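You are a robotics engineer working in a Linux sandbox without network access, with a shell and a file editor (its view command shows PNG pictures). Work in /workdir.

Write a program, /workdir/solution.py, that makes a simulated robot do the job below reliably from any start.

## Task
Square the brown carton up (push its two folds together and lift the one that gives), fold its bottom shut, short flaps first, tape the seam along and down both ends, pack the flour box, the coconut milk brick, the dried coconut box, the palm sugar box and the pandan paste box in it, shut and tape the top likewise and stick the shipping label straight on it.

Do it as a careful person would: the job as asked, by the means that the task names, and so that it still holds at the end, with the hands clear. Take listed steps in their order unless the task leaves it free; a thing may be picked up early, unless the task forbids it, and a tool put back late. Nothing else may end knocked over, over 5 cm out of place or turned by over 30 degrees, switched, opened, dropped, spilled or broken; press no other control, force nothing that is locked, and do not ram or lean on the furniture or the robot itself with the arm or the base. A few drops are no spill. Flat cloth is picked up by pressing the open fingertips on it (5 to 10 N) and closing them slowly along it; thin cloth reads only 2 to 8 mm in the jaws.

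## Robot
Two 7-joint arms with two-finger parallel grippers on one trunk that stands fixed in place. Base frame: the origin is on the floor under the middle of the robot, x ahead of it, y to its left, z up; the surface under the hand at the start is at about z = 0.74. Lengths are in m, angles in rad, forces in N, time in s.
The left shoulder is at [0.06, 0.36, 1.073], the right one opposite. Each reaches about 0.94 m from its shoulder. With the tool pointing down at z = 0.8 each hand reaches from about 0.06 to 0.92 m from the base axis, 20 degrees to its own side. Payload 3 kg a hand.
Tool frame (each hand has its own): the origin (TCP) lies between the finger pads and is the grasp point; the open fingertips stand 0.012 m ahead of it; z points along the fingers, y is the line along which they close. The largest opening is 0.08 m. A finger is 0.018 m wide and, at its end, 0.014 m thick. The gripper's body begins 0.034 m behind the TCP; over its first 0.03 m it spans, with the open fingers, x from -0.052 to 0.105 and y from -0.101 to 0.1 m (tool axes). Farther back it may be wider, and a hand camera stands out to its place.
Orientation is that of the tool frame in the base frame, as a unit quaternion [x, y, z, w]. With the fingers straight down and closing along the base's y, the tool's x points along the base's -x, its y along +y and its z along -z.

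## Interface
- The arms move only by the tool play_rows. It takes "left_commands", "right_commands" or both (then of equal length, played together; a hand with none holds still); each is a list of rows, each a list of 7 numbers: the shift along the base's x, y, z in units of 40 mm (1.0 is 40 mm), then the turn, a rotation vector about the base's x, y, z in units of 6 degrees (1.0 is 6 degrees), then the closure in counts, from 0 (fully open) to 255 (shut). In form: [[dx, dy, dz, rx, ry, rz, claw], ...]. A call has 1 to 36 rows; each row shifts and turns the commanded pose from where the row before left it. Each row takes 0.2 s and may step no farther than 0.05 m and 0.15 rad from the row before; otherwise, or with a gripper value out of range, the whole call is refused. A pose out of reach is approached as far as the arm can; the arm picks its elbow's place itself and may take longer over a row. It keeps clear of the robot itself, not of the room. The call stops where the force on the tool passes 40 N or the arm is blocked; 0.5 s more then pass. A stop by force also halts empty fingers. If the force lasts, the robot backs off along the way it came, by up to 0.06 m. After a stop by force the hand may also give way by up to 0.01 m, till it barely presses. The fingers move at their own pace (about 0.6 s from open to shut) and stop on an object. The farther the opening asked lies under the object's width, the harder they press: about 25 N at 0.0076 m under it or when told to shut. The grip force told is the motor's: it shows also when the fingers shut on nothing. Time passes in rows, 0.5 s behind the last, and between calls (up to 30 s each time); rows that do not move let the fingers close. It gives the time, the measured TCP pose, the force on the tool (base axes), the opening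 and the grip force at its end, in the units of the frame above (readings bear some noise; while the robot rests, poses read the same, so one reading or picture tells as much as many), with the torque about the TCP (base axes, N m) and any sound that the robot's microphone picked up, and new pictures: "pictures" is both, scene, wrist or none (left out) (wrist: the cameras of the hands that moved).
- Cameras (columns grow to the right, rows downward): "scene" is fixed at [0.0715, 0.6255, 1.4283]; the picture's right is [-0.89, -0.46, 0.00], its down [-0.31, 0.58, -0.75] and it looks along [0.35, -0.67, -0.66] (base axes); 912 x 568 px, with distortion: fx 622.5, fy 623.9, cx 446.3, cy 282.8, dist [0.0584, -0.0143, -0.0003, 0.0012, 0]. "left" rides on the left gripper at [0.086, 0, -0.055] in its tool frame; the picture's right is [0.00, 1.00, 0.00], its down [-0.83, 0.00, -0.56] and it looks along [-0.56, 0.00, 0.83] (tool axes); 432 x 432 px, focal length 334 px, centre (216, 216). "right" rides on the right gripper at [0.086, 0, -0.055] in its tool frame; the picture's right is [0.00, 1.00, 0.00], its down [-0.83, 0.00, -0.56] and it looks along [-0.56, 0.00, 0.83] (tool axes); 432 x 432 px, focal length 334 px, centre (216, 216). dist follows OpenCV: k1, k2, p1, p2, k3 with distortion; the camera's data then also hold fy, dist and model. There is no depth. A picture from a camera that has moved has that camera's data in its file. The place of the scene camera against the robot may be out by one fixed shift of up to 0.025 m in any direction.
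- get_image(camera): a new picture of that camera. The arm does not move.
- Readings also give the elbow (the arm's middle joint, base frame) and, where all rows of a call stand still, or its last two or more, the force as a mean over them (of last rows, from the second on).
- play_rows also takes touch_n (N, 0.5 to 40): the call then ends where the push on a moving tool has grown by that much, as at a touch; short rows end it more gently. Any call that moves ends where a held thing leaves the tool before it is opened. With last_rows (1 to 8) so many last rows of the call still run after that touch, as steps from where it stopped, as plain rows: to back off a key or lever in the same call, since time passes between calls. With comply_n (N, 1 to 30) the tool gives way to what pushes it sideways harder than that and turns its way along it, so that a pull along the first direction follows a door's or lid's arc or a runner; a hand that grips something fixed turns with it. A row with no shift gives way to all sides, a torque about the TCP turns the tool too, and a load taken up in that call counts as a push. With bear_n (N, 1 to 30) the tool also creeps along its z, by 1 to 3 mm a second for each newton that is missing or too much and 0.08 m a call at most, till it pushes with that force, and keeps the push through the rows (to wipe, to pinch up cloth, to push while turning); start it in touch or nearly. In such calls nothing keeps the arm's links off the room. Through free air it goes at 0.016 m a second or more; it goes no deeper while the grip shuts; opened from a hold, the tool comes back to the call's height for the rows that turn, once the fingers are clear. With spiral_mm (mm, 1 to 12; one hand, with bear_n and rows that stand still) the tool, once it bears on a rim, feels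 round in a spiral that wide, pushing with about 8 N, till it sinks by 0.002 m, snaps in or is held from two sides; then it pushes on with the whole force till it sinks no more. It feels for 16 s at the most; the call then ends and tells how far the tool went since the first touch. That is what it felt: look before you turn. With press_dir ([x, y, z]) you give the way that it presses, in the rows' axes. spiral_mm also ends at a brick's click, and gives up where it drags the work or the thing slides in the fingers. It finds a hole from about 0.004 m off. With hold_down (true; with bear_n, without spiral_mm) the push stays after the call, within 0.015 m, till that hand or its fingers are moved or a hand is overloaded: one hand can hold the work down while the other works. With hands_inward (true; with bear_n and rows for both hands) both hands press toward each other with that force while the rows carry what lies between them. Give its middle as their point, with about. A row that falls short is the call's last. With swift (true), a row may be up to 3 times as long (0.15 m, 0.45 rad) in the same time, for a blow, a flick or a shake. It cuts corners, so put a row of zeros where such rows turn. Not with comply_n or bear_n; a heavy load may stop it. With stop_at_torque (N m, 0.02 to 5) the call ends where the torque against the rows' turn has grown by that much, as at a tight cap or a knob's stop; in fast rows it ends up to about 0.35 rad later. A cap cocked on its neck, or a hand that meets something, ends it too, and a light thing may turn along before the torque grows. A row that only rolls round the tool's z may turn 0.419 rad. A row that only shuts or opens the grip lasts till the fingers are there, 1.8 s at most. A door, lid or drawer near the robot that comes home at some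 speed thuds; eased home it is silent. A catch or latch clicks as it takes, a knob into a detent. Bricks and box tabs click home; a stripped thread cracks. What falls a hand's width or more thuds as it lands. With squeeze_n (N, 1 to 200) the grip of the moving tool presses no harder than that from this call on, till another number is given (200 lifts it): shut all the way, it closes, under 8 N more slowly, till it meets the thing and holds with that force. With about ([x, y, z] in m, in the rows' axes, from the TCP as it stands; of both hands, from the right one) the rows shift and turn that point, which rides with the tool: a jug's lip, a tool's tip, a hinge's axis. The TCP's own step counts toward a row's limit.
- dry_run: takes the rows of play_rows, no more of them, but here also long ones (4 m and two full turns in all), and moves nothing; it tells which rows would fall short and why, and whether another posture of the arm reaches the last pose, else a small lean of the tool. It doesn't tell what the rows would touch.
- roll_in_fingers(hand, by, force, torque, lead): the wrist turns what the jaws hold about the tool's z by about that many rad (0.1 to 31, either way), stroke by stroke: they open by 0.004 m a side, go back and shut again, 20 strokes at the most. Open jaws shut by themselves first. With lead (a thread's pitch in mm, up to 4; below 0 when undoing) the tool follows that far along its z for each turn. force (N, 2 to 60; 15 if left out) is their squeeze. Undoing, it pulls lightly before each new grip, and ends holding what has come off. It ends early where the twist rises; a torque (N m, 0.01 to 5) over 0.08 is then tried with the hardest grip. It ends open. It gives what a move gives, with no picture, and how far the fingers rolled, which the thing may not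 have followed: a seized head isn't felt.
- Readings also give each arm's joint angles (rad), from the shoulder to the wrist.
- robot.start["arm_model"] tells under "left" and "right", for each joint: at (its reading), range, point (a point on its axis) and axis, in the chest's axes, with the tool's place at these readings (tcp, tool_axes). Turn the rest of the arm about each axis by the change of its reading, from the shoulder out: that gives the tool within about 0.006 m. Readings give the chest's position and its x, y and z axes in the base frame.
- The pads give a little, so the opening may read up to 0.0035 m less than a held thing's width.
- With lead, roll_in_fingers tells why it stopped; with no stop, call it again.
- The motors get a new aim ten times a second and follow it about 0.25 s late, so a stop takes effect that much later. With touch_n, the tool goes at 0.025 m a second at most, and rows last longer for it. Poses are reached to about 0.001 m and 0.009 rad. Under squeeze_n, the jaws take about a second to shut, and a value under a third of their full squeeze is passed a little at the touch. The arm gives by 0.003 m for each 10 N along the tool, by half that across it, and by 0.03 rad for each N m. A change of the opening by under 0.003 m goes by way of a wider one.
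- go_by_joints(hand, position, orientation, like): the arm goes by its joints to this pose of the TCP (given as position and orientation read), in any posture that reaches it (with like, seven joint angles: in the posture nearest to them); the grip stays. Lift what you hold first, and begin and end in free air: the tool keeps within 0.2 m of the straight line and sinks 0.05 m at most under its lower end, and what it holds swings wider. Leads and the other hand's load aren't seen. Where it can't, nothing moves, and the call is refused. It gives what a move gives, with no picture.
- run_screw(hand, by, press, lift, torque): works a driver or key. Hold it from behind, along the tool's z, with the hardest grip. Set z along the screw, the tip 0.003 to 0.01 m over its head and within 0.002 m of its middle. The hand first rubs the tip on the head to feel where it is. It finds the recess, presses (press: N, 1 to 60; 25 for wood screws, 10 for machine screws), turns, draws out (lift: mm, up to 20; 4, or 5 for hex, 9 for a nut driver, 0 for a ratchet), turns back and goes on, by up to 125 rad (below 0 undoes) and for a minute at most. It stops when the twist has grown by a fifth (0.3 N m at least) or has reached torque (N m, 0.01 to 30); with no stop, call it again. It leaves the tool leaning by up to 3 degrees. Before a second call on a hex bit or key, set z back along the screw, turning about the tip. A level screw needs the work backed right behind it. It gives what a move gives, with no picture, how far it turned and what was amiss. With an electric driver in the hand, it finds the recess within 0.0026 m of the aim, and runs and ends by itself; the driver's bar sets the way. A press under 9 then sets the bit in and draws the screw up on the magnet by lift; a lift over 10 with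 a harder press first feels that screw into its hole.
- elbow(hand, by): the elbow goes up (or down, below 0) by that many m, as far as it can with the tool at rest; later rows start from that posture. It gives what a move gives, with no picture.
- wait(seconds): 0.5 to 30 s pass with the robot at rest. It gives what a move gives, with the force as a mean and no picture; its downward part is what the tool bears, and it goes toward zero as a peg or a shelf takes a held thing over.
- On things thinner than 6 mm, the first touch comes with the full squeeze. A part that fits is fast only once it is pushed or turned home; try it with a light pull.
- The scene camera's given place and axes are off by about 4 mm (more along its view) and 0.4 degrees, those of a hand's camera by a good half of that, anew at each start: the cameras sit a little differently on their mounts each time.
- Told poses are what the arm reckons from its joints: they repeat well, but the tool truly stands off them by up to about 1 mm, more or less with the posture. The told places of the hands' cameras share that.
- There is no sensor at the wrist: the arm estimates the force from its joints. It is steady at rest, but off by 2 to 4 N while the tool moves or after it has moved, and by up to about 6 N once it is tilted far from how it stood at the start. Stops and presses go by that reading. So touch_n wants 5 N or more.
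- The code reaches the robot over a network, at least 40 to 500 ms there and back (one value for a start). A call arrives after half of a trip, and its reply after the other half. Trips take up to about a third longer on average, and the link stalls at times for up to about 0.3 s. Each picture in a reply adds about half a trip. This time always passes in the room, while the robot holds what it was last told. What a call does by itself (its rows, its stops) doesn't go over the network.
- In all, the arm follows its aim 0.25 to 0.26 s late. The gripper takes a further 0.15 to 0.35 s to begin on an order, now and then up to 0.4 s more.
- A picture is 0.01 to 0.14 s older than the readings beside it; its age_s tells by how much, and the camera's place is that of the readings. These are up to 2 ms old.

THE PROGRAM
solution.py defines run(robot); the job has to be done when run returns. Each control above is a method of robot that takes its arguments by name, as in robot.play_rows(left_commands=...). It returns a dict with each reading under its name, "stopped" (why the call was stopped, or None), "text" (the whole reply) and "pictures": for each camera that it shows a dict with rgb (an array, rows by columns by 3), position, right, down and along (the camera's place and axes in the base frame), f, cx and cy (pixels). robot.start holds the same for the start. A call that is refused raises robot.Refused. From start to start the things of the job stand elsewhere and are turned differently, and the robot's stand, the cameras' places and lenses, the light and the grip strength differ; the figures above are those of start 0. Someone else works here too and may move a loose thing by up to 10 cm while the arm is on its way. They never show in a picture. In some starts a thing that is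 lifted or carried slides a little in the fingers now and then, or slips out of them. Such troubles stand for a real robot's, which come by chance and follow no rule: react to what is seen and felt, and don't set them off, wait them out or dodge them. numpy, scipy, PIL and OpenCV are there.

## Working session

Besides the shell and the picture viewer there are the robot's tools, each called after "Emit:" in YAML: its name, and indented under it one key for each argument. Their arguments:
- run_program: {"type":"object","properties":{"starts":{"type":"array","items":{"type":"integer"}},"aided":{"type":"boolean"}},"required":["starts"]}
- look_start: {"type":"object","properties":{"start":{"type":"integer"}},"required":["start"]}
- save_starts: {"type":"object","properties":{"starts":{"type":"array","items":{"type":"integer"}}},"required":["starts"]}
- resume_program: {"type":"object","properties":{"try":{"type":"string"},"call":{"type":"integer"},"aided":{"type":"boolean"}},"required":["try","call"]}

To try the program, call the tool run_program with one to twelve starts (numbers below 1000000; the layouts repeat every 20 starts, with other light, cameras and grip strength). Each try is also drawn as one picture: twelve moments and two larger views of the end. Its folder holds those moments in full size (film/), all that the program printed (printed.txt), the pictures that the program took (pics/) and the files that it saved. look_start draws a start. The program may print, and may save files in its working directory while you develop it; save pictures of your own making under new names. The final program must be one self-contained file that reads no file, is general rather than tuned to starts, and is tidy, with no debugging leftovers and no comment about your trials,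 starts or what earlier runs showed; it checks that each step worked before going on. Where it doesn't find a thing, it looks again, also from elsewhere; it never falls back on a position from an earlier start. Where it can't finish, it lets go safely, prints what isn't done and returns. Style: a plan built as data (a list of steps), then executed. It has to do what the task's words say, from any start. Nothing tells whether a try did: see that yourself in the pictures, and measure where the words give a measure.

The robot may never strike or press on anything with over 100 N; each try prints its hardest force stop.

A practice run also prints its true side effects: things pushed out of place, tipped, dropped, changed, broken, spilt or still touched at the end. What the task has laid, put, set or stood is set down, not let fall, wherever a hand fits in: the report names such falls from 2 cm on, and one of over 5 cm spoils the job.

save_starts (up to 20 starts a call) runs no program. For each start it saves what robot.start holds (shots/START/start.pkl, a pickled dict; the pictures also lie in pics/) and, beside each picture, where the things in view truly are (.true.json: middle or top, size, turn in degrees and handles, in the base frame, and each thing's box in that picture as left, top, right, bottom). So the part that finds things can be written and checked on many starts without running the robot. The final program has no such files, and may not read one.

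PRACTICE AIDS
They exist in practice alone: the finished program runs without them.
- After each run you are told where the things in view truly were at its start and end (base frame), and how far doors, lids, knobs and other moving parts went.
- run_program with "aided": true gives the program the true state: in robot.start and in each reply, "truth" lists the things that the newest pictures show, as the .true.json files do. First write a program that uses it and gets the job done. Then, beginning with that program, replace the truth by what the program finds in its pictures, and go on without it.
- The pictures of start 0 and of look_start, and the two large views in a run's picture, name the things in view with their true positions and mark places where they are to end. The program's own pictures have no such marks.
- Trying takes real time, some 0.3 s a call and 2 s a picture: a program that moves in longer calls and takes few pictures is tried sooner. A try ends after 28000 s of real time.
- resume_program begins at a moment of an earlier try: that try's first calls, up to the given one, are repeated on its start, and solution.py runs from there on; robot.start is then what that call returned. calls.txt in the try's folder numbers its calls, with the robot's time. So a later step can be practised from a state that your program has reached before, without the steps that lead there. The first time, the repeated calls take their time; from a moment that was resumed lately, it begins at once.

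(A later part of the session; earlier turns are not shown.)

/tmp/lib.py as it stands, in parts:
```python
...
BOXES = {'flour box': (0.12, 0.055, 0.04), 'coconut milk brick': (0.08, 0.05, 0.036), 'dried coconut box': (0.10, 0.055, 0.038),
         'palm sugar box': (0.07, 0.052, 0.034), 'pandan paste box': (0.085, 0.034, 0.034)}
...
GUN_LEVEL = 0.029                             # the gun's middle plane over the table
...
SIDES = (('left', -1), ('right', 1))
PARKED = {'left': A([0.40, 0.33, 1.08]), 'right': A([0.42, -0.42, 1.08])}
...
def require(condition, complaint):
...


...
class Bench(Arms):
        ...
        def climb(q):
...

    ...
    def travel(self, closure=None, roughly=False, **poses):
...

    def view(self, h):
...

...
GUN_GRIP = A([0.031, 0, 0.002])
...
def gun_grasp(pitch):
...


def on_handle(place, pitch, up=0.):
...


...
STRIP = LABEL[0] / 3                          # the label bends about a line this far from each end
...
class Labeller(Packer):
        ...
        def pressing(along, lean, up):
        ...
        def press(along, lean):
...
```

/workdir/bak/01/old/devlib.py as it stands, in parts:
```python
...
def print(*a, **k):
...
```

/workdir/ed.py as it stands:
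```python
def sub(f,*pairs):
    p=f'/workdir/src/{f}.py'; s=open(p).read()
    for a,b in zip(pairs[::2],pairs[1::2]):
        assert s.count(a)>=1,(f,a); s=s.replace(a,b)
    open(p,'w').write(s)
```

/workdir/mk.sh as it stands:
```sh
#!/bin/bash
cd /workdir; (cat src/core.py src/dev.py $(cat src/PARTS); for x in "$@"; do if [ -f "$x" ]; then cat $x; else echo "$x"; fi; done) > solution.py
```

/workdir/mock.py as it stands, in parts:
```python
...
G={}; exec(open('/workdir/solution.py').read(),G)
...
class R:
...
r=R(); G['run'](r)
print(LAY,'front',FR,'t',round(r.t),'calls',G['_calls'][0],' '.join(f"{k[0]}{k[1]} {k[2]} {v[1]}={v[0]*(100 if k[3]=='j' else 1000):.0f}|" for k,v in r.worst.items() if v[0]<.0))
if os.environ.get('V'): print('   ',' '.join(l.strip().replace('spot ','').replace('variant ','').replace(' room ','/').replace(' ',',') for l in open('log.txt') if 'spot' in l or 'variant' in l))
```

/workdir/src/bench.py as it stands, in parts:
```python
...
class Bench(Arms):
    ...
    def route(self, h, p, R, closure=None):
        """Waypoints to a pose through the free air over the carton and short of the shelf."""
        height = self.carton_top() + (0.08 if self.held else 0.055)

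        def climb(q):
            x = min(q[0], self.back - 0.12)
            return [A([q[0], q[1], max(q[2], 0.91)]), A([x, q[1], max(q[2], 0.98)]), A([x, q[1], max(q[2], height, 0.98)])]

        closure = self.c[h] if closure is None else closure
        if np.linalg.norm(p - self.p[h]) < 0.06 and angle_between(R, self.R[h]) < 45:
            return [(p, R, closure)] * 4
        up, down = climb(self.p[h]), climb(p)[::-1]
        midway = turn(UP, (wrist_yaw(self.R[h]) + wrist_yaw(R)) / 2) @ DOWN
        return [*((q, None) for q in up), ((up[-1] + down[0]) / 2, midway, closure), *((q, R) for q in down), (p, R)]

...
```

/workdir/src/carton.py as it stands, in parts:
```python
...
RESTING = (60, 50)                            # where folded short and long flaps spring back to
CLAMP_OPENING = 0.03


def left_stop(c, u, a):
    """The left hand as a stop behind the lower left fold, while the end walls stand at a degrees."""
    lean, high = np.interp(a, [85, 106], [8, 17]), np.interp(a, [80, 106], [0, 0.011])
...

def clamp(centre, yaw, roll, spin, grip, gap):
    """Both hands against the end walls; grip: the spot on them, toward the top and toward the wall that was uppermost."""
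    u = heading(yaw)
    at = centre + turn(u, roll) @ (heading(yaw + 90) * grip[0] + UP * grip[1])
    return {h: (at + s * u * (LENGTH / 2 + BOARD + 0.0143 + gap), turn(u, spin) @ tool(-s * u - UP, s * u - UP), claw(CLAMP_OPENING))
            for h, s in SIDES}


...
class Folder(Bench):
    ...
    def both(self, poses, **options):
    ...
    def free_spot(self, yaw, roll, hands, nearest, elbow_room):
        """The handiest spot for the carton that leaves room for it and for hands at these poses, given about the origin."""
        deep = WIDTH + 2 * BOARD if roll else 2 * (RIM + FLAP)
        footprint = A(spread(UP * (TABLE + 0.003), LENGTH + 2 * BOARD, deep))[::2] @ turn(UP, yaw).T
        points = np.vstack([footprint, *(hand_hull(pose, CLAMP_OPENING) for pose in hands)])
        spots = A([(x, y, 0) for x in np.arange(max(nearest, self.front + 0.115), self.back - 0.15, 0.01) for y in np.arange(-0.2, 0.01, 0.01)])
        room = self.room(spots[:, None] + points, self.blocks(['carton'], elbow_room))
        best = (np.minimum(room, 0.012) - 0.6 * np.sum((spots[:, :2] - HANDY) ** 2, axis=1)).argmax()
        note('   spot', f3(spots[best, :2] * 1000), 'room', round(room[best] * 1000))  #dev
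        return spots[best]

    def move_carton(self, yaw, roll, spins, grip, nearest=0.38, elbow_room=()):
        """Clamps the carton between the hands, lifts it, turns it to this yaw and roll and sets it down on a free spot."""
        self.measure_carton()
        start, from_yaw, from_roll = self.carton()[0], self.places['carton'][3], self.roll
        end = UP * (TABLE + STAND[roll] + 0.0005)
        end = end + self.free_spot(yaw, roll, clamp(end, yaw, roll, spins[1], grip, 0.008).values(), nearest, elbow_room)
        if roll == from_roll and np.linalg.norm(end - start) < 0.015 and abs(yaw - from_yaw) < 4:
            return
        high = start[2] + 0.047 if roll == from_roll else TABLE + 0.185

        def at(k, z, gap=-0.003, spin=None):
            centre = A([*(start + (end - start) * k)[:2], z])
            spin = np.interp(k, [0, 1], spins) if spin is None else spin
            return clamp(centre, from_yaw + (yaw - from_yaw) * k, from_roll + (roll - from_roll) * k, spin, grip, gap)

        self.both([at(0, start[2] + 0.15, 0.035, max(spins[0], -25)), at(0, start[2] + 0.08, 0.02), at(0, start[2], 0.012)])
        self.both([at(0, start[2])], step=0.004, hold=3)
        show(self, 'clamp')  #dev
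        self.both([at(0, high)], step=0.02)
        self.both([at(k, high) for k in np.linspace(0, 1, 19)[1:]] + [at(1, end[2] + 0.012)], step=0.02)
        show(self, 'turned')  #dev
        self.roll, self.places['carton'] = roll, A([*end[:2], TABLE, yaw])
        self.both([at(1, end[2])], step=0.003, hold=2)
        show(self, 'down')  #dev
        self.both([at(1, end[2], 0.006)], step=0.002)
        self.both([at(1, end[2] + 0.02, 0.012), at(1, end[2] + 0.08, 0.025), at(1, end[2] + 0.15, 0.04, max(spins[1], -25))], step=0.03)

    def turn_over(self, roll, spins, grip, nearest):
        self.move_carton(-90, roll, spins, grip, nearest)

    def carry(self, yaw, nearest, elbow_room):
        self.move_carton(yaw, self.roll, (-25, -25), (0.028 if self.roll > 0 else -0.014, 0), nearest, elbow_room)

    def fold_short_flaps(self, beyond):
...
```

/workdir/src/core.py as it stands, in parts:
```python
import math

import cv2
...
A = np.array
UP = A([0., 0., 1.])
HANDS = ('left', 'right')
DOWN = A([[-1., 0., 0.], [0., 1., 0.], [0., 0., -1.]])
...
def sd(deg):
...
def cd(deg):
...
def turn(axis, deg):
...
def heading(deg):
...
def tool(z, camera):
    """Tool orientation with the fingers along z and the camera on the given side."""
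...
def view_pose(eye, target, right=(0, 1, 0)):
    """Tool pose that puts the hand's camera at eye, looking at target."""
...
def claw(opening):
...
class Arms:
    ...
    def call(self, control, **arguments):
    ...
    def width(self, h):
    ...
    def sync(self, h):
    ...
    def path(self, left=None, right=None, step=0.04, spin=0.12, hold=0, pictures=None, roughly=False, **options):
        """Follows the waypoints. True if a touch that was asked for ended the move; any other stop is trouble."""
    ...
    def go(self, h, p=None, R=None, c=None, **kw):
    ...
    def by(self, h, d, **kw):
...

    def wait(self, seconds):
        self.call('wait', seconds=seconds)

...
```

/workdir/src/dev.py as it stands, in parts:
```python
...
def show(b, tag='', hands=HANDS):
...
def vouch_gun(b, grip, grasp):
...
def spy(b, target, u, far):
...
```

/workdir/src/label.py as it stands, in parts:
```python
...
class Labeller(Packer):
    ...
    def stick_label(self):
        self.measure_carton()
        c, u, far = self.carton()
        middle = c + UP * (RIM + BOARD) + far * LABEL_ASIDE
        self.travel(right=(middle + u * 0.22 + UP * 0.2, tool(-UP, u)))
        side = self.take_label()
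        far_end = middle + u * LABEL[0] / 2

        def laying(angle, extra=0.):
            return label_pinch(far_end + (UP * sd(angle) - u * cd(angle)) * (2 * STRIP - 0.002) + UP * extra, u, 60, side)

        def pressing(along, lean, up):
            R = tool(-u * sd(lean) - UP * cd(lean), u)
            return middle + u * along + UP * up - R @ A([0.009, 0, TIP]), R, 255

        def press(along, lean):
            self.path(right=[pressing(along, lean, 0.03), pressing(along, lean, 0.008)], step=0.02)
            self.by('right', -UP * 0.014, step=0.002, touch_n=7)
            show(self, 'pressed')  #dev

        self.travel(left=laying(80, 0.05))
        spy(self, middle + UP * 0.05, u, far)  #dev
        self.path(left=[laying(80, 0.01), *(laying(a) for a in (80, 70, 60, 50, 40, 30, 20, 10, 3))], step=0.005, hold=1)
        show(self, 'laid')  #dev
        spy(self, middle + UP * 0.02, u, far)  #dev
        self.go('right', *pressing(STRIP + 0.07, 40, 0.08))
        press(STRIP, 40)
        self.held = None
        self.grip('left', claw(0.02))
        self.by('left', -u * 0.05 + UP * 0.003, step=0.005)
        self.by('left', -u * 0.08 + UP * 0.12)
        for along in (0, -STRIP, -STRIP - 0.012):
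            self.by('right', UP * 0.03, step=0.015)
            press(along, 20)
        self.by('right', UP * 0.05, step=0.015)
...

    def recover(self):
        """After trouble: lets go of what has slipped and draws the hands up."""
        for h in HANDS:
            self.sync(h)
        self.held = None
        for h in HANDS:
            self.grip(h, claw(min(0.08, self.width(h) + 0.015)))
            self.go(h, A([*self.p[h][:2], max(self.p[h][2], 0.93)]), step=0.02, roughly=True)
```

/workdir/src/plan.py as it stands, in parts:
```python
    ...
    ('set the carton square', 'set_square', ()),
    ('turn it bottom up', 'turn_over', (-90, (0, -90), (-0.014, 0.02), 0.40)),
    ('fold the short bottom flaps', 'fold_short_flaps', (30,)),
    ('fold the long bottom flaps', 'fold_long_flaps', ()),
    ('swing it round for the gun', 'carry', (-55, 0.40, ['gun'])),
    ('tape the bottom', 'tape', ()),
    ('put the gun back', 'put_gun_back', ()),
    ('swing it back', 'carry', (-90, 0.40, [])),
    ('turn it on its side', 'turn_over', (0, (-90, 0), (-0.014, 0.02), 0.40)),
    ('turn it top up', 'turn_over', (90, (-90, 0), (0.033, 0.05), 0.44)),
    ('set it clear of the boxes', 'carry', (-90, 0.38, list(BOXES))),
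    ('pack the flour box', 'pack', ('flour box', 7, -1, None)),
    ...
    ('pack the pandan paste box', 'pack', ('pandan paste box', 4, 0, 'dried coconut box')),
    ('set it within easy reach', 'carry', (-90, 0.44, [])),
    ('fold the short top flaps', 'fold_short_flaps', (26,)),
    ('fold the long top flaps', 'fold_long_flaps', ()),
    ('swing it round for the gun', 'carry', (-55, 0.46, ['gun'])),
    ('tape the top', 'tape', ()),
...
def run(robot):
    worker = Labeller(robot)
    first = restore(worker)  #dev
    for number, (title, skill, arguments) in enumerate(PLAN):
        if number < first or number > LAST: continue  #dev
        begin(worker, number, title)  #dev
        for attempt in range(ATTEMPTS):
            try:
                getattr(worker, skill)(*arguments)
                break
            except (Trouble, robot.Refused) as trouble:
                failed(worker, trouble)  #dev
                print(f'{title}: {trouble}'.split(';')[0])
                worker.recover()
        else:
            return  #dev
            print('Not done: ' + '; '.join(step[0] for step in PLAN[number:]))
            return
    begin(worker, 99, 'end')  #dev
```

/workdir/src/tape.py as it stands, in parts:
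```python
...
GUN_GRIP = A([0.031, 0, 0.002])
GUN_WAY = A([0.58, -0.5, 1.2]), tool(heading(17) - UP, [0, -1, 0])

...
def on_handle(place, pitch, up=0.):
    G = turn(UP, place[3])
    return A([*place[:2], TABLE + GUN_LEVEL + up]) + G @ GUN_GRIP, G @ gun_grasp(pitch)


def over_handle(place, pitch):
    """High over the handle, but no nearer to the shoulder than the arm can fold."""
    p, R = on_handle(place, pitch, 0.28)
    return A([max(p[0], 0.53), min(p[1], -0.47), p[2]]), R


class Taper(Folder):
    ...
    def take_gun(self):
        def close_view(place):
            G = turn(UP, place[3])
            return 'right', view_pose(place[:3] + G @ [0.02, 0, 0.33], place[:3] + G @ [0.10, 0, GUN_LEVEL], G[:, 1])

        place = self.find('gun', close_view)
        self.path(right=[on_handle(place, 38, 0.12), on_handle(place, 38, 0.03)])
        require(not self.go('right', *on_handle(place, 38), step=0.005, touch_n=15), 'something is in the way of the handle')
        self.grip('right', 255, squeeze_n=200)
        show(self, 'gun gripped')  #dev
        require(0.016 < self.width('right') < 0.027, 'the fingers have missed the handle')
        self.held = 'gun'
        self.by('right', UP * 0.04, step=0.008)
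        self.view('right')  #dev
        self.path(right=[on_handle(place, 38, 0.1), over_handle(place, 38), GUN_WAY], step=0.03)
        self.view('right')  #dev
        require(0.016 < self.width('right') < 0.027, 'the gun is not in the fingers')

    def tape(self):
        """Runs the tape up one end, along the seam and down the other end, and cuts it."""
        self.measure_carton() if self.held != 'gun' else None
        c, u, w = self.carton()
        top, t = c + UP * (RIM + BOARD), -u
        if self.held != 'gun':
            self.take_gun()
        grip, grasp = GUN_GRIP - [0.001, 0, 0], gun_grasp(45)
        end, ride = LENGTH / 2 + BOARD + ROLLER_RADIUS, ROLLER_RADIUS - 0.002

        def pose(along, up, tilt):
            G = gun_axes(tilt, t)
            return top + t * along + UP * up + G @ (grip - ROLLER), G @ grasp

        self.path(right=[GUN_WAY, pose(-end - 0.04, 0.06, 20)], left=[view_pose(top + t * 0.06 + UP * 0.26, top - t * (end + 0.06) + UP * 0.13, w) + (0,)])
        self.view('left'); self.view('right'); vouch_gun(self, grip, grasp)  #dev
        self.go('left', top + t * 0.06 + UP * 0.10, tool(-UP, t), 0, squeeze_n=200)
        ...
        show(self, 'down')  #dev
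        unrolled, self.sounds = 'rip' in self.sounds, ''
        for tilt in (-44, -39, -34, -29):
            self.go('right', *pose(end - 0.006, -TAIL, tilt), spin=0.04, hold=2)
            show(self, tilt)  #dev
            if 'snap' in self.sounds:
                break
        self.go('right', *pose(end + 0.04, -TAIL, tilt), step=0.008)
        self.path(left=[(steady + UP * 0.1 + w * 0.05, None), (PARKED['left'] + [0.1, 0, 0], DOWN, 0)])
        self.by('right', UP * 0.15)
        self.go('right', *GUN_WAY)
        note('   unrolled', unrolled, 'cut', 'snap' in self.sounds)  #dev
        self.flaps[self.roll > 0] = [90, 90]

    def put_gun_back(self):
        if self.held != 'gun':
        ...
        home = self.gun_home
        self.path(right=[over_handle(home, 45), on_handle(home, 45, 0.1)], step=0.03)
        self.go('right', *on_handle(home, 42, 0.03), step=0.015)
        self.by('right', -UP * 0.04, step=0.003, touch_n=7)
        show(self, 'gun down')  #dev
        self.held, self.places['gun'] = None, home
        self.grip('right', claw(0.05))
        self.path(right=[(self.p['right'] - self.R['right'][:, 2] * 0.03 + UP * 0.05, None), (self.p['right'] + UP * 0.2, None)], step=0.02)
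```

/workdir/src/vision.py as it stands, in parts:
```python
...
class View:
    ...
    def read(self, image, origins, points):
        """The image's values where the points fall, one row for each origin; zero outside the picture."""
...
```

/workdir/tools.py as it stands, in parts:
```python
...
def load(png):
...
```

```bash
cd /workdir; python3 - <<'EOF'
from ed import sub
sub('carton',
'''def clamp(centre, yaw, roll, spin, grip, gap):''','''def clamp(centre, yaw, roll, spin, grip, gap, lean=45):''',
'''turn(u, spin) @ tool(-s * u - UP, s * u - UP), claw(CLAMP_OPENING))
            for h, s in SIDES}''','''turn(u, spin) @ tool(-s * u * sd(lean) - UP * cd(lean), s * u),
                claw(CLAMP_OPENING)) for h, s in SIDES}''',
'''np.arange(max(nearest, self.front + 0.115), self.back - 0.15, 0.01) for y in np.arange(-0.2, 0.01, 0.01)])''',
'''np.arange(nearest, max(nearest, self.front + 0.19) + 0.005, 0.01) for y in np.arange(-0.2, 0.02, 0.01)])''',
'''        spots = A([(x''','''        nearest = max(nearest, self.front + 0.115)
        spots = A([(x''',
'''    def move_carton(self, yaw, roll, spins, grip, nearest=0.38, elbow_room=()):
        """Clamps the carton between the hands, lifts it, turns it to this yaw and roll and sets it down on a free spot."""
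''','''    def move_carton(self, yaw, roll, hold, next_hold, nearest, elbow_room=()):
        """Clamps the carton between the hands, lifts it, turns it to this yaw and roll and sets it down on a free spot."""
        spins, grip = hold
''',
'''        end = end + self.free_spot(yaw, roll, clamp(end, yaw, roll, spins[1], grip, 0.008).values(), nearest, elbow_room)
''','''        hands = [*clamp(end, yaw, roll, spins[1], grip, 0.008).values(), *clamp(end, yaw, roll, next_hold[0][0], next_hold[1], 0.008).values()]
        end = end + self.free_spot(yaw, roll, hands, nearest, elbow_room)
''',
'''        def at(k, z, gap=-0.003, spin=None):
            centre = A([*(start + (end - start) * k)[:2], z])
            spin = np.interp(k, [0, 1], spins) if spin is None else spin
            return clamp(centre, from_yaw + (yaw - from_yaw) * k, from_roll + (roll - from_roll) * k, spin, grip, gap)

        self.both([at(0, start[2] + 0.15, 0.035, max(spins[0], -25)), at(0, start[2] + 0.08, 0.02), at(0, start[2], 0.012)])
''','''        def at(k, z, gap=-0.003, spun=1., lean=45):
            centre, spin = A([*(start + (end - start) * k)[:2], z]), np.interp(k, [0, 1], spins) * spun
            return clamp(centre, from_yaw + (yaw - from_yaw) * k, from_roll + (roll - from_roll) * k, spin, grip, gap, lean)

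        def way_in(k, z):
            """Upright hands come down beside the carton and lean only then, under the shelf."""
            return [at(k, z + 0.16, 0.05, 0, 0), at(k, z + 0.05, 0.04, 0, 15), at(k, z + 0.04, 0.03, 0.3), at(k, z + 0.025, 0.018), at(k, z, 0.012)]

        self.both(way_in(0, start[2]))
''',
'''        self.both([at(1, end[2] + 0.02, 0.012), at(1, end[2] + 0.08, 0.025), at(1, end[2] + 0.15, 0.04, max(spins[1], -25))], step=0.03)

    def turn_over(self, roll, spins, grip, nearest):
        self.move_carton(-90, roll, spins, grip, nearest)

    def carry(self, yaw, nearest, elbow_room):
        self.move_carton(yaw, self.roll, (-25, -25), (0.028 if self.roll > 0 else -0.014, 0), nearest, elbow_room)
''','''        self.both(way_in(1, end[2])[::-1], step=0.03)
''',
'''CLAMP_OPENING = 0.03
''','''CLAMP_OPENING = 0.03
# Holds of the carton: how far the hands are spun about its length at the start and at the end, and the spot that they press on.
ONTO_TOP, ONTO_SIDE, ONTO_BOTTOM = ((0, -90), (-0.014, 0.02)), ((-90, 0), (-0.022, 0.02)), ((-90, 0), (0.033, 0.06))
BOTTOM_UP, TOP_UP = ((-25, -25), (-0.014, 0)), ((-25, -25), (0.028, 0))
''')
sub('plan',
"'turn_over', (-90, (0, -90), (-0.014, 0.02), 0.40))","'move_carton', (-90, -90, ONTO_TOP, BOTTOM_UP, 0.40))",
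"'carry', (-55, 0.40, ['gun']))","'move_carton', (-55, -90, BOTTOM_UP, BOTTOM_UP, 0.40, ['gun']))",
"'carry', (-90, 0.40, []))","'move_carton', (-90, -90, BOTTOM_UP, ONTO_SIDE, 0.40))",
"'turn_over', (0, (-90, 0), (-0.014, 0.02), 0.40))","'move_carton', (-90, 0, ONTO_SIDE, ONTO_BOTTOM, 0.40))",
"'turn_over', (90, (-90, 0), (0.033, 0.05), 0.44))","'move_carton', (-90, 90, ONTO_BOTTOM, TOP_UP, 0.44))",
"'carry', (-90, 0.38, list(BOXES)))","'move_carton', (-90, 90, TOP_UP, TOP_UP, 0.38, list(BOXES)))",
"'carry', (-90, 0.44, []))","'move_carton', (-90, 90, TOP_UP, TOP_UP, 0.44))",
"'carry', (-55, 0.46, ['gun']))","'move_carton', (-55, 90, TOP_UP, TOP_UP, 0.46, ['gun']))")
sub('bench','''        def climb(q):
            x = min(q[0], self.back - 0.12)
''','''        def climb(q, R):
            x = min(q[0], self.back - 0.07 + min(-0.05, 0.25 * R[0, 2]))
''',"climb(self.p[h]), climb(p)[::-1]","climb(self.p[h], self.R[h]), climb(p, R)[::-1]")
sub('tape','''GUN_WAY =''','''TAKING_PITCH, CARRYING_PITCH = 20, 45         # the gun tips in the fingers until its handle rests against the hand
GUN_WAY =''',
'''            G = turn(UP, place[3])
            return 'right', view_pose(place[:3] + G @ [0.02, 0, 0.33], place[:3] + G @ [0.10, 0, GUN_LEVEL], G[:, 1])
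''','''            p, R = on_handle(place, 0, 0.15)
            return 'right', (p + heading(place[3]) * 0.015, R)
''',
'''        self.path(right=[on_handle(place, 38, 0.12), on_handle(place, 38, 0.03)])
        require(not self.go('right', *on_handle(place, 38), step=0.005, touch_n=15), 'something is in the way of the handle')
        self.grip('right', 255, squeeze_n=200)
''','''        self.path(right=[(*on_handle(place, TAKING_PITCH, 0.09), claw(0.055)), on_handle(place, TAKING_PITCH, 0.03)])
        require(not self.go('right', *on_handle(place, TAKING_PITCH), step=0.005, touch_n=15), 'something is in the way of the handle')
        self.grip('right', 255, squeeze_n=14)
''',
'''        self.by('right', UP * 0.04, step=0.008)
        self.view('right')  #dev
        self.path(right=[on_handle(place, 38, 0.1), over_handle(place, 38), GUN_WAY], step=0.03)
''','''        self.view('right')  #dev
        self.by('right', UP * 0.095 + heading(place[3]) * 0.01, step=0.008, hold=2)
        self.grip('right', 255, squeeze_n=200)
        self.view('right'); show(self, 'lifted'); vouch_gun(self, GUN_GRIP, gun_grasp(45))  #dev
        self.path(right=[on_handle(place, TAKING_PITCH, 0.15), over_handle(place), GUN_WAY], step=0.03)
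''',
'''def over_handle(place, pitch):''','''def over_handle(place):''',"on_handle(place, pitch, 0.28)","on_handle(place, 30, 0.28)",
"gun_grasp(45)\n        end","gun_grasp(CARRYING_PITCH)\n        end",
"steady + UP * 0.1 + w * 0.05","steady + UP * 0.08 + w * 0.02 + t * 0.03",
'''        self.path(right=[over_handle(home, 45), on_handle(home, 45, 0.1)], step=0.03)
        self.go('right', *on_handle(home, 42, 0.03), step=0.015)
        self.by('right', -UP * 0.04, step=0.003, touch_n=7)
''','''        self.path(right=[over_handle(home), on_handle(home, TAKING_PITCH, 0.15), on_handle(home, TAKING_PITCH, 0.1)], step=0.03)
        self.go('right', *on_handle(home, TAKING_PITCH, 0.075), step=0.008)
        self.go('right', *on_handle(home, TAKING_PITCH, 0.001), step=0.005, squeeze_n=14, touch_n=15)
''',
'''[(self.p['right'] - self.R['right'][:, 2] * 0.03 + UP * 0.05, None), (self.p['right'] + UP * 0.2, None)], step=0.02)''',
'''[(self.p['right'] + UP * 0.06, None), on_handle(home, 0, 0.15)], step=0.02, squeeze_n=200)''')
sub('label',"self.travel(right=(middle + u * 0.22 + UP * 0.2, tool(-UP, u)))","self.travel(right=(c + u * 0.2 - far * 0.05 + UP * 0.24, tool(-UP, u)))",
"        spy(self, middle + UP * 0.05, u, far)  #dev\n","        self.view('right')  #dev\n", "        spy(self, middle + UP * 0.02, u, far)  #dev\n","        self.view('right')  #dev\n","press(STRIP, 40)","press(STRIP + 0.005, 45)","pressing(STRIP + 0.07, 40, 0.08)","pressing(STRIP + 0.06, 45, 0.06)")
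s=open('mock.py').read()
i=s.index("print(LAY,'front'")
s=s[:i]+'''pickle.dump(({k:v for k,v in r.worst.items() if v[0]<0},FR,r.t,[l.strip().replace('spot ','').replace('variant ','').replace(' room ','/').replace(' ',',') for l in open('log.txt') if 'spot' in l or 'variant' in l]),open(f'/tmp/mockres{LAY}.pk','wb'))
'''
open('mock.py','w').write(s)
EOF
cat > mksum.py <<'EOF'
import pickle,glob,os,re
T={}
for f in sorted(glob.glob('/tmp/mockres*.pk'),key=lambda f:int(f[12:-3])):
    w,FR,t,sp=pickle.load(open(f,'rb')); L=int(f[12:-3])
    if os.environ.get('V'): print(L,FR,round(t),' '.join(sp))
    for k,v in w.items():
        x=v[0]*(100 if k[3]=='j' else 1000)
        if x<-4:
            d=T.setdefault((k[0],k[1],k[2].split(':')[0],v[1]),[set(),{}]); d[0].add(k[2].split(':')[1]); d[1][L]=max(d[1].get(L,0),-x)
for k in sorted(T): print(*k,'@'+','.join(sorted(T[k][0])),' '.join(f'{L}:{x:.0f}' for L,x in list(T[k][1].items())[:9]),'...'*(len(T[k][1])>9))
EOF
cat > mk20 <<'EOF'
#!/bin/bash
cd /workdir; rm -f /tmp/mockres*; echo ${@:-$(seq 0 19)} | tr ' ' '\n' | OMP_NUM_THREADS=1 xargs -P2 -I{} sh -c '(echo "LAY={}"; cat mock.py) | python3 - 2>&1 | tail -4'
python3 mksum.py
EOF
./mk.sh; ./mk20
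```

```text
0 r survey shelf @637 0:9 1:9 3:9 6:9 10:9 16:9 17:9 19:9 
1 l push_fold things @779,796 5:11 10:7 13:4 
1 r push_fold things @779,781 1:12 19:16 
2 r set_squar j4 @822 0:5 
7 r take_gun j4 @967,977 1:16 
7 r tape j7 @995 8:8 12:68 
8 r put_gun_b j3 @1045 5:25 13:59 14:22 
8 r put_gun_b j4 @1044,1045,1049 1:13 19:5 
13 l take_box j7 @1093 9:179 
14 l stow j4 @1115 8:8 19:22 
14 l stow j6 @1115 6:533 
14 l take_box j4 @1077,1093 0:72 6:118 10:86 17:10 19:9 
14 l take_box j6 @1093 6:31 
14 l take_box things @1093,1094 3:7 
15 l take_box things @1094,1096 13:4 
15 r take_box things @1094,1096,1100 11:9 
16 r take_box things @1094,1096,1100 2:10 6:5 7:6 9:7 10:7 19:12 
17 l pack j1 @1143 9:62 
17 l stow j1 @1115,1118,1120,1123,1133 9:35 19:63 
17 l take_box things @1093,1094 8:4 13:8 15:11 
21 l move_cart j4 @870 10:6 
21 l move_cart j6 @874,877,879,880 3:172 10:79 17:172 
22 r take_gun j4 @977 0:15 1:13 
22 r tape j7 @995 1:29 3:84 6:17 9:90 17:36 19:67 
23 r put_gun_b j3 @1045 5:123 11:39 14:122 
23 r put_gun_b j4 @1044,1045 1:13 
24 l stick_lab j6 @1206 5:258 13:267 
24 l take_labe j4 @1175 10:14 
24 l take_labe j5 @1175,1176 5:8 
24 l take_labe j6 @1175 3:152 7:174 19:220 
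24 l take_labe shelf @1170 16:8 
```

```bash
cd /workdir; python3 - <<'EOF'
from ed import sub
s=open('src/label.py').read()
s=s[:s.index('    def recover(self):')]+'''    def recover(self, slipped):
        """After trouble: lets go of what has slipped, draws the hands up and brings the arms into an easy posture."""
        for h in HANDS:
            self.sync(h)
        holder = next((h for h in HANDS if self.c[h] == 255 and self.width(h) > 0.012), None)
        if slipped or not holder:
            self.held = None
        for h in HANDS:
            carrying = self.held and h == holder
            with contextlib.suppress(Trouble, self.robot.Refused):
                if not carrying:
                    self.grip(h, claw(min(0.08, self.width(h) + 0.008)))
            with contextlib.suppress(Trouble, self.robot.Refused):
                self.go(h, A([*self.p[h][:2], max(self.p[h][2], 0.91)]), step=0.015, roughly=True)
        for h in HANDS:
            with contextlib.suppress(Trouble, self.robot.Refused):
                pose = GUN_WAY if self.held == 'gun' and h == holder else (PARKED[h], DOWN)
                self.travel(None, True, **{h: pose})
                self.jump(h, *pose, EASY_POSTURE)
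'''
open('src/label.py','w').write(s)
sub('core','import math\n','import contextlib\nimport math\n',
'''    def wait(self, seconds):''','''    def jump(self, h, p, R, like):
        """Goes by the joints, to the posture nearest to the given one."""
        self.call('go_by_joints', hand=h, position=[*map(float, p)], orientation=[*map(float, Rot.from_matrix(R).as_quat())], like=list(like))
        self.sync(h)

    def wait(self, seconds):''')
sub('bench','HANDY =','EASY_POSTURE = (0, -0.4, 0, 2.5, 0, 1.0, 0)\nHANDY =')
sub('plan','worker.recover()','worker.recover(isinstance(trouble, Slipped))')
EOF
./mk.sh "ATTEMPTS=2; TRUST=0; LIMIT[:]=[700,2200]"
```

```text
(no output)
```

Emit:
run_program:
  starts: [0,4,7,13]
  aided: true

```text
start 0: the program ran to its end; ended at 515 s after 177 calls; force stops 0; side effects: kit carton front top is still touched; picture: runs/057_start0/film.png
truly, at the start (base frame, m): brown carton middle [0.381, 0.005, 0.742], turned -93.0 degrees; flour box middle [0.417, 0.195, 0.76], turned -4.0 degrees; brown carton inside top [0.336, 0.007, 0.828], turned -93.0 degrees; coconut milk brick middle [0.331, 0.293, 0.758], turned -34.0 degrees; dried coconut box middle [0.582, -0.023, 0.759], turned -81.0 degrees; palm sugar box middle [0.593, -0.243, 0.757], turned -92.0 degrees; pandan paste box middle [0.42, 0.302, 0.757], turned 89.0 degrees; shipping label middle [0.65, 0.249, 0.815], turned -60.0 degrees; carton leaflet middle [0.766, -0.047, 0.873], turned -90.0 degrees; wooden pusher middle [0.453, 0.425, 0.781], turned -90.0 degrees; brown carton back top flap middle [0.465, -0.17, 0.752], turned to 0.0 degrees (shut 90.0, open 0.0); label feeder middle [0.672, 0.262, 0.777], turned -60.0 degrees; red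 tape gun middle [0.522, -0.385, 0.769], turned -2.0 degrees; crank handle middle [0.34, 0.476, 0.753], turned 0.0 degrees; brown carton front top flap middle [0.475, 0.0, 0.742], turned to 0.0 degrees (shut 90.0, open 0.0); brown carton back wall middle [0.372, -0.165, 0.752], turned to 178.0 degrees (shut 90.0, open 0.0)
truly, at the end (base frame, m): brown carton middle [0.177, 0.101, 0.876], turned -40.0 degrees; flour box middle [0.421, 0.202, 0.76], turned -10.0 degrees; coconut milk brick middle [0.331, 0.293, 0.758], turned -34.0 degrees; dried coconut box middle [0.582, -0.023, 0.759], turned -81.0 degrees; palm sugar box middle [0.593, -0.243, 0.757], turned -92.0 degrees; pandan paste box middle [0.42, 0.302, 0.757], turned 89.0 degrees; shipping label middle [0.65, 0.249, 0.815], turned -60.0 degrees; brown carton back bottom flap middle [0.268, 0.209, 0.956], turned to 48.3 degrees (shut 90.0, open 0.0); brown carton back wall middle [0.289, 0.234, 0.876], turned to 90.1 degrees (shut 90.0, open 0.0); brown carton right bottom flap middle [0.293, 0.117, 0.925], turned to 87.2 degrees (shut 90.0, open 0.0); brown carton left bottom flap middle [0.173, 0.218, 0.925], turned to 87.3 degrees (shut 90.0, open 0.0); brown carton front bottom flap middle [0.198, 0.126, 0.955], turned to 50.0 degrees (shut 90.0, open 0.0); brown carton right wall middle [0.327, 0.089, 0.876], turned to 89.9 degrees (shut 90.0, open 0.0); wooden pusher middle [0.453, 0.425, 0.781], turned -90.0 degrees; brown carton back top flap middle [0.288, 0.233, 0.783], turned to 0.6 degrees (shut 90.0, open 0.0); brown carton left wall middle [0.139, 0.245, 0.876], turned to 89.9 degrees (shut 90.0, open 0.0)
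truly, parts that move: brown carton back top flap turns from 90 (shut) to 0 (open) degrees: 0 at the start, 0 to 5.5 on the way, 0.6 at the end; brown carton front top flap turns from 90 (shut) to 0 (open) degrees: 0 at the start, 0 to 2.9 on the way, 0.6 at the end; brown carton back wall turns from 90 (shut) to 0 (open) degrees: 178 at the start, 47.2 to 178 on the way, 90.1 at the end; brown carton left wall turns from 90 (shut) to 0 (open) degrees: 2 at the start, 2 to 132.8 on the way, 89.9 at the end; brown carton left top flap turns from 90 (shut) to 0 (open) degrees: 0 at the start, 0 to 0 on the way, -0 at the end; brown carton back bottom flap turns from 90 (shut) to 0 (open) degrees: 0 at the start, 0 to 90.3 on the way, 48.3 at the end; brown carton left bottom flap turns from 90 (shut) to 0 (open) degrees: 0 at the start, 0 to 110.4 on the way, 87.3 at the end; brown carton right wall turns from 90 (shut) to 0 (open) degrees: 2 at the start, 2 to 118.8 on the way, 89.9 at the end
tape the bottom: the right hand cannot get there
swing it back: the carton is not to be seen
swing it back: the carton is not to be seen

start 4: the program ran to its end; ended at 392 s after 118 calls; force stops 1, the hardest at 40 N; side effects: kit gun is still touched; picture: runs/057_start4/film.png
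truly, at the start (base frame, m): brown carton middle [0.518, -0.103, 0.742], turned -90.0 degrees; flour box middle [0.556, 0.106, 0.76], turned 20.0 degrees; brown carton inside top [0.473, -0.103, 0.828], turned -90.0 degrees; coconut milk brick middle [0.492, 0.274, 0.758], turned -14.0 degrees; dried coconut box middle [0.75, 0.028, 0.759], turned -112.0 degrees; palm sugar box middle [0.741, -0.165, 0.757], turned 2.0 degrees; pandan paste box middle [0.663, 0.21, 0.757], turned -151.0 degrees; shipping label middle [0.79, 0.185, 0.815], turned -59.0 degrees; wooden pusher middle [0.603, 0.325, 0.781], turned -90.0 degrees; brown carton back top flap middle [0.612, -0.273, 0.752], turned to 0.0 degrees (shut 90.0, open 0.0); brown carton front top flap middle [0.612, -0.103, 0.742], turned to 0.0 degrees (shut 90.0, open 0.0); brown carton back wall middle [0.518, -0.273, 0.752], turned to 178.0 degrees (shut 90.0, open 0.0); brown carton left top flap middle [0.608, -0.068, 0.749], turned to 0.0 degrees (shut 90.0, open 0.0); crank handle middle [0.49, 0.376, 0.753], turned 0.0 degrees; carton leaflet middle [0.932, -0.185, 0.873], turned -90.0 degrees; brown carton left wall middle [0.518, -0.068, 0.749], turned to 2.0 degrees (shut 90.0, open 0.0)
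truly, at the end (base frame, m): brown carton middle [0.511, -0.035, 0.136], turned -39.0 degrees; flour box middle [0.546, 0.143, 0.76], turned -13.0 degrees; coconut milk brick middle [0.492, 0.274, 0.758], turned -14.0 degrees; dried coconut box middle [0.75, 0.028, 0.759], turned -112.0 degrees; palm sugar box middle [0.741, -0.165, 0.757], turned 2.0 degrees; pandan paste box middle [0.663, 0.21, 0.757], turned -151.0 degrees; shipping label middle [0.79, 0.185, 0.815], turned -59.0 degrees; red tape gun middle [0.447, -0.004, 1.083], turned -57.0 degrees; wooden pusher middle [0.603, 0.325, 0.781], turned -90.0 degrees; crank handle middle [0.49, 0.376, 0.753], turned 0.0 degrees; label feeder middle [0.813, 0.198, 0.777], turned -59.0 degrees
truly, parts that move: brown carton back top flap turns from 90 (shut) to 0 (open) degrees: 0 at the start, -0.4 to 5.4 on the way, -0.4 at the end; brown carton front top flap turns from 90 (shut) to 0 (open) degrees: 0 at the start, -1.1 to 3 on the way, -1.1 at the end; brown carton back wall turns from 90 (shut) to 0 (open) degrees: 178 at the start, 46.9 to 178 on the way, 92.3 at the end; brown carton left top flap turns from 90 (shut) to 0 (open) degrees: 0 at the start, 0 to 0 on the way, -0 at the end; brown carton left wall turns from 90 (shut) to 0 (open) degrees: 2 at the start, 2 to 133.1 on the way, 87.7 at the end; brown carton left bottom flap turns from 90 (shut) to 0 (open) degrees: 0 at the start, 0 to 113.7 on the way, 89.7 at the end; brown carton front bottom flap turns from 90 (shut) to 0 (open) degrees: 0 at the start, 0 to 87 on the way, 86.5 at the end; brown carton back bottom flap turns from 90 (shut) to 0 (open) degrees: 0 at the start, 0 to 86.7 on the way, 86.4 at the end
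tape the bottom: the left hand cannot get there
tape the bottom: the right hand cannot get there

start 7: the program ran to its end; ended at 486 s after 168 calls; force stops 0; side effects: kit carton front top is still touched; picture: runs/057_start7/film.png
truly, at the start (base frame, m): flour box middle [0.463, 0.167, 0.76], turned 174.0 degrees; brown carton inside top [0.388, -0.046, 0.828], turned -93.0 degrees; coconut milk brick middle [0.472, 0.273, 0.758], turned 147.0 degrees; dried coconut box middle [0.663, -0.008, 0.759], turned -99.0 degrees; palm sugar box middle [0.662, -0.243, 0.757], turned -94.0 degrees; pandan paste box middle [0.644, 0.097, 0.757], turned -15.0 degrees; shipping label middle [0.619, 0.264, 0.815], turned -105.0 degrees; wooden pusher middle [0.503, 0.375, 0.781], turned -90.0 degrees; brown carton back top flap middle [0.519, -0.223, 0.752], turned to 0.0 degrees (shut 90.0, open 0.0); label feeder middle [0.644, 0.258, 0.777], turned -105.0 degrees; brown carton front top flap middle [0.527, -0.053, 0.742], turned to 0.0 degrees (shut 90.0, open 0.0); brown carton left top flap middle [0.525, -0.018, 0.749], turned to 0.0 degrees (shut 90.0, open 0.0); brown carton back wall middle [0.425, -0.218, 0.752], turned to 178.0 degrees (shut 90.0, open 0.0); carton leaflet middle [0.827, -0.112, 0.873], turned -89.0 degrees; crank handle middle [0.39, 0.426, 0.753], turned 0.0 degrees; brown carton left wall middle [0.435, -0.013, 0.749], turned to 2.0 degrees (shut 90.0, open 0.0)
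truly, at the end (base frame, m): brown carton middle [0.216, 0.106, 0.876], turned -51.0 degrees; flour box middle [0.462, 0.173, 0.76], turned 168.0 degrees; brown carton inside top [0.284, 0.16, 0.921], turned -51.0 degrees; coconut milk brick middle [0.472, 0.273, 0.758], turned 147.0 degrees; dried coconut box middle [0.663, -0.008, 0.759], turned -99.0 degrees; palm sugar box middle [0.662, -0.243, 0.757], turned -94.0 degrees; pandan paste box middle [0.644, 0.097, 0.757], turned -15.0 degrees; shipping label middle [0.619, 0.264, 0.815], turned -105.0 degrees; brown carton back bottom flap middle [0.319, 0.185, 0.928], turned to 88.5 degrees (shut 90.0, open 0.0); brown carton back wall middle [0.353, 0.212, 0.876], turned to 91.0 degrees (shut 90.0, open 0.0); brown carton left bottom flap middle [0.235, 0.22, 0.923], turned to 89.6 degrees (shut 90.0, open 0.0); brown carton right bottom flap middle [0.334, 0.098, 0.923], turned to 89.7 degrees (shut 90.0, open 0.0); brown carton left wall middle [0.208, 0.254, 0.876], turned to 89.0 degrees (shut 90.0, open 0.0); brown carton front bottom flap middle [0.25, 0.133, 0.929], turned to 87.9 degrees (shut 90.0, open 0.0); wooden pusher middle [0.503, 0.375, 0.781], turned -90.0 degrees; brown carton right wall middle [0.361, 0.064, 0.876], turned to 89.0 degrees (shut 90.0, open 0.0)
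truly, parts that move: brown carton back top flap turns from 90 (shut) to 0 (open) degrees: 0 at the start, 0 to 5.4 on the way, 0.8 at the end; brown carton front top flap turns from 90 (shut) to 0 (open) degrees: 0 at the start, -0.6 to 2.9 on the way, 0.5 at the end; brown carton left top flap turns from 90 (shut) to 0 (open) degrees: 0 at the start, 0 to 0 on the way, -0 at the end; brown carton back wall turns from 90 (shut) to 0 (open) degrees: 178 at the start, 47 to 178 on the way, 91 at the end; brown carton left wall turns from 90 (shut) to 0 (open) degrees: 2 at the start, 2 to 133 on the way, 89 at the end; brown carton back bottom flap turns from 90 (shut) to 0 (open) degrees: 0 at the start, 0 to 89.3 on the way, 88.5 at the end; brown carton front bottom flap turns from 90 (shut) to 0 (open) degrees: 0 at the start, 0 to 89.1 on the way, 87.9 at the end; brown carton left bottom flap turns from 90 (shut) to 0 (open) degrees: 0 at the start, 0 to 111.7 on the way, 89.6 at the end
tape the bottom: the right hand cannot get there
swing it back: the carton is not to be seen
swing it back: the carton is not to be seen

start 13: the program ran to its end; ended at 503 s after 168 calls; force stops 0; side effects: kit carton is still touched; picture: runs/057_start13/film.png
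truly, at the start (base frame, m): flour box middle [0.435, 0.137, 0.76], turned -23.0 degrees; brown carton inside top [0.484, -0.062, 0.828], turned -95.0 degrees; coconut milk brick middle [0.435, 0.283, 0.758], turned -148.0 degrees; dried coconut box middle [0.732, 0.083, 0.759], turned -84.0 degrees; palm sugar box middle [0.717, -0.248, 0.757], turned 24.0 degrees; pandan paste box middle [0.538, 0.247, 0.757], turned -115.0 degrees; shipping label middle [0.634, 0.242, 0.815], turned -94.0 degrees; label feeder middle [0.66, 0.24, 0.777], turned -94.0 degrees; wooden pusher middle [0.553, 0.375, 0.781], turned -90.0 degrees; brown carton back wall middle [0.514, -0.235, 0.752], turned to 178.0 degrees (shut 90.0, open 0.0); brown carton back bottom flap middle [0.421, -0.227, 0.752], turned to 0.0 degrees (shut 90.0, open 0.0); brown carton right wall middle [0.511, -0.27, 0.745], turned to 2.0 degrees (shut 90.0, open 0.0); brown carton back top flap middle [0.608, -0.243, 0.752], turned to 0.0 degrees (shut 90.0, open 0.0); brown carton right bottom flap middle [0.421, -0.262, 0.745], turned to -0.0 degrees (shut 90.0, open 0.0); brown carton right top flap middle [0.601, -0.277, 0.745], turned to -0.0 degrees (shut 90.0, open 0.0); brown carton front bottom flap middle [0.435, -0.057, 0.742], turned to 0.0 degrees (shut 90.0, open 0.0)
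truly, at the end (base frame, m): brown carton middle [0.166, -0.082, 0.737], turned -90.0 degrees; flour box middle [0.438, 0.144, 0.76], turned -20.0 degrees; brown carton inside top [0.194, -0.082, 0.83], turned -90.0 degrees; coconut milk brick middle [0.435, 0.283, 0.758], turned -148.0 degrees; dried coconut box middle [0.732, 0.083, 0.759], turned -84.0 degrees; palm sugar box middle [0.717, -0.248, 0.757], turned 24.0 degrees; pandan paste box middle [0.538, 0.247, 0.757], turned -115.0 degrees; shipping label middle [0.634, 0.242, 0.815], turned -94.0 degrees; crank handle middle [0.44, 0.426, 0.753], turned 0.0 degrees; wooden pusher middle [0.553, 0.375, 0.781], turned -90.0 degrees; red tape gun middle [0.578, -0.449, 0.769], turned 15.0 degrees; thumb nut middle [0.413, 0.523, 0.754], turned 90.0 degrees; brown carton right wall middle [0.226, -0.204, 0.799], turned to 89.5 degrees (shut 90.0, open 0.0); thumb nut middle [0.413, 0.585, 0.754], turned 90.0 degrees; label feeder middle [0.66, 0.24, 0.777], turned -94.0 degrees; brown carton back wall middle [0.286, -0.083, 0.862], turned to 90.5 degrees (shut 90.0, open 0.0)
truly, parts that move: brown carton back wall turns from 90 (shut) to 0 (open) degrees: 178 at the start, 46.9 to 178 on the way, 90.5 at the end; brown carton back bottom flap turns from 90 (shut) to 0 (open) degrees: 0 at the start, 0 to 87.8 on the way, 85.6 at the end; brown carton right wall turns from 90 (shut) to 0 (open) degrees: 2 at the start, 2 to 133.1 on the way, 89.5 at the end; brown carton back top flap turns from 90 (shut) to 0 (open) degrees: 0 at the start, 0 to 5.3 on the way, 1 at the end; brown carton right bottom flap turns from 90 (shut) to 0 (open) degrees: -0 at the start, -0 to 112.3 on the way, 89.5 at the end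; brown carton right top flap turns from 90 (shut) to 0 (open) degrees: -0 at the start, -0 to 0.2 on the way, 0.2 at the end; brown carton front bottom flap turns from 90 (shut) to 0 (open) degrees: 0 at the start, 0 to 87.2 on the way, 85.1 at the end; brown carton left bottom flap turns from 90 (shut) to 0 (open) degrees: 0 at the start, 0 to 113 on the way, 89.5 at the end
tape the bottom: the right hand cannot get there
swing it back: the carton is not to be seen
swing it back: the carton is not to be seen
```

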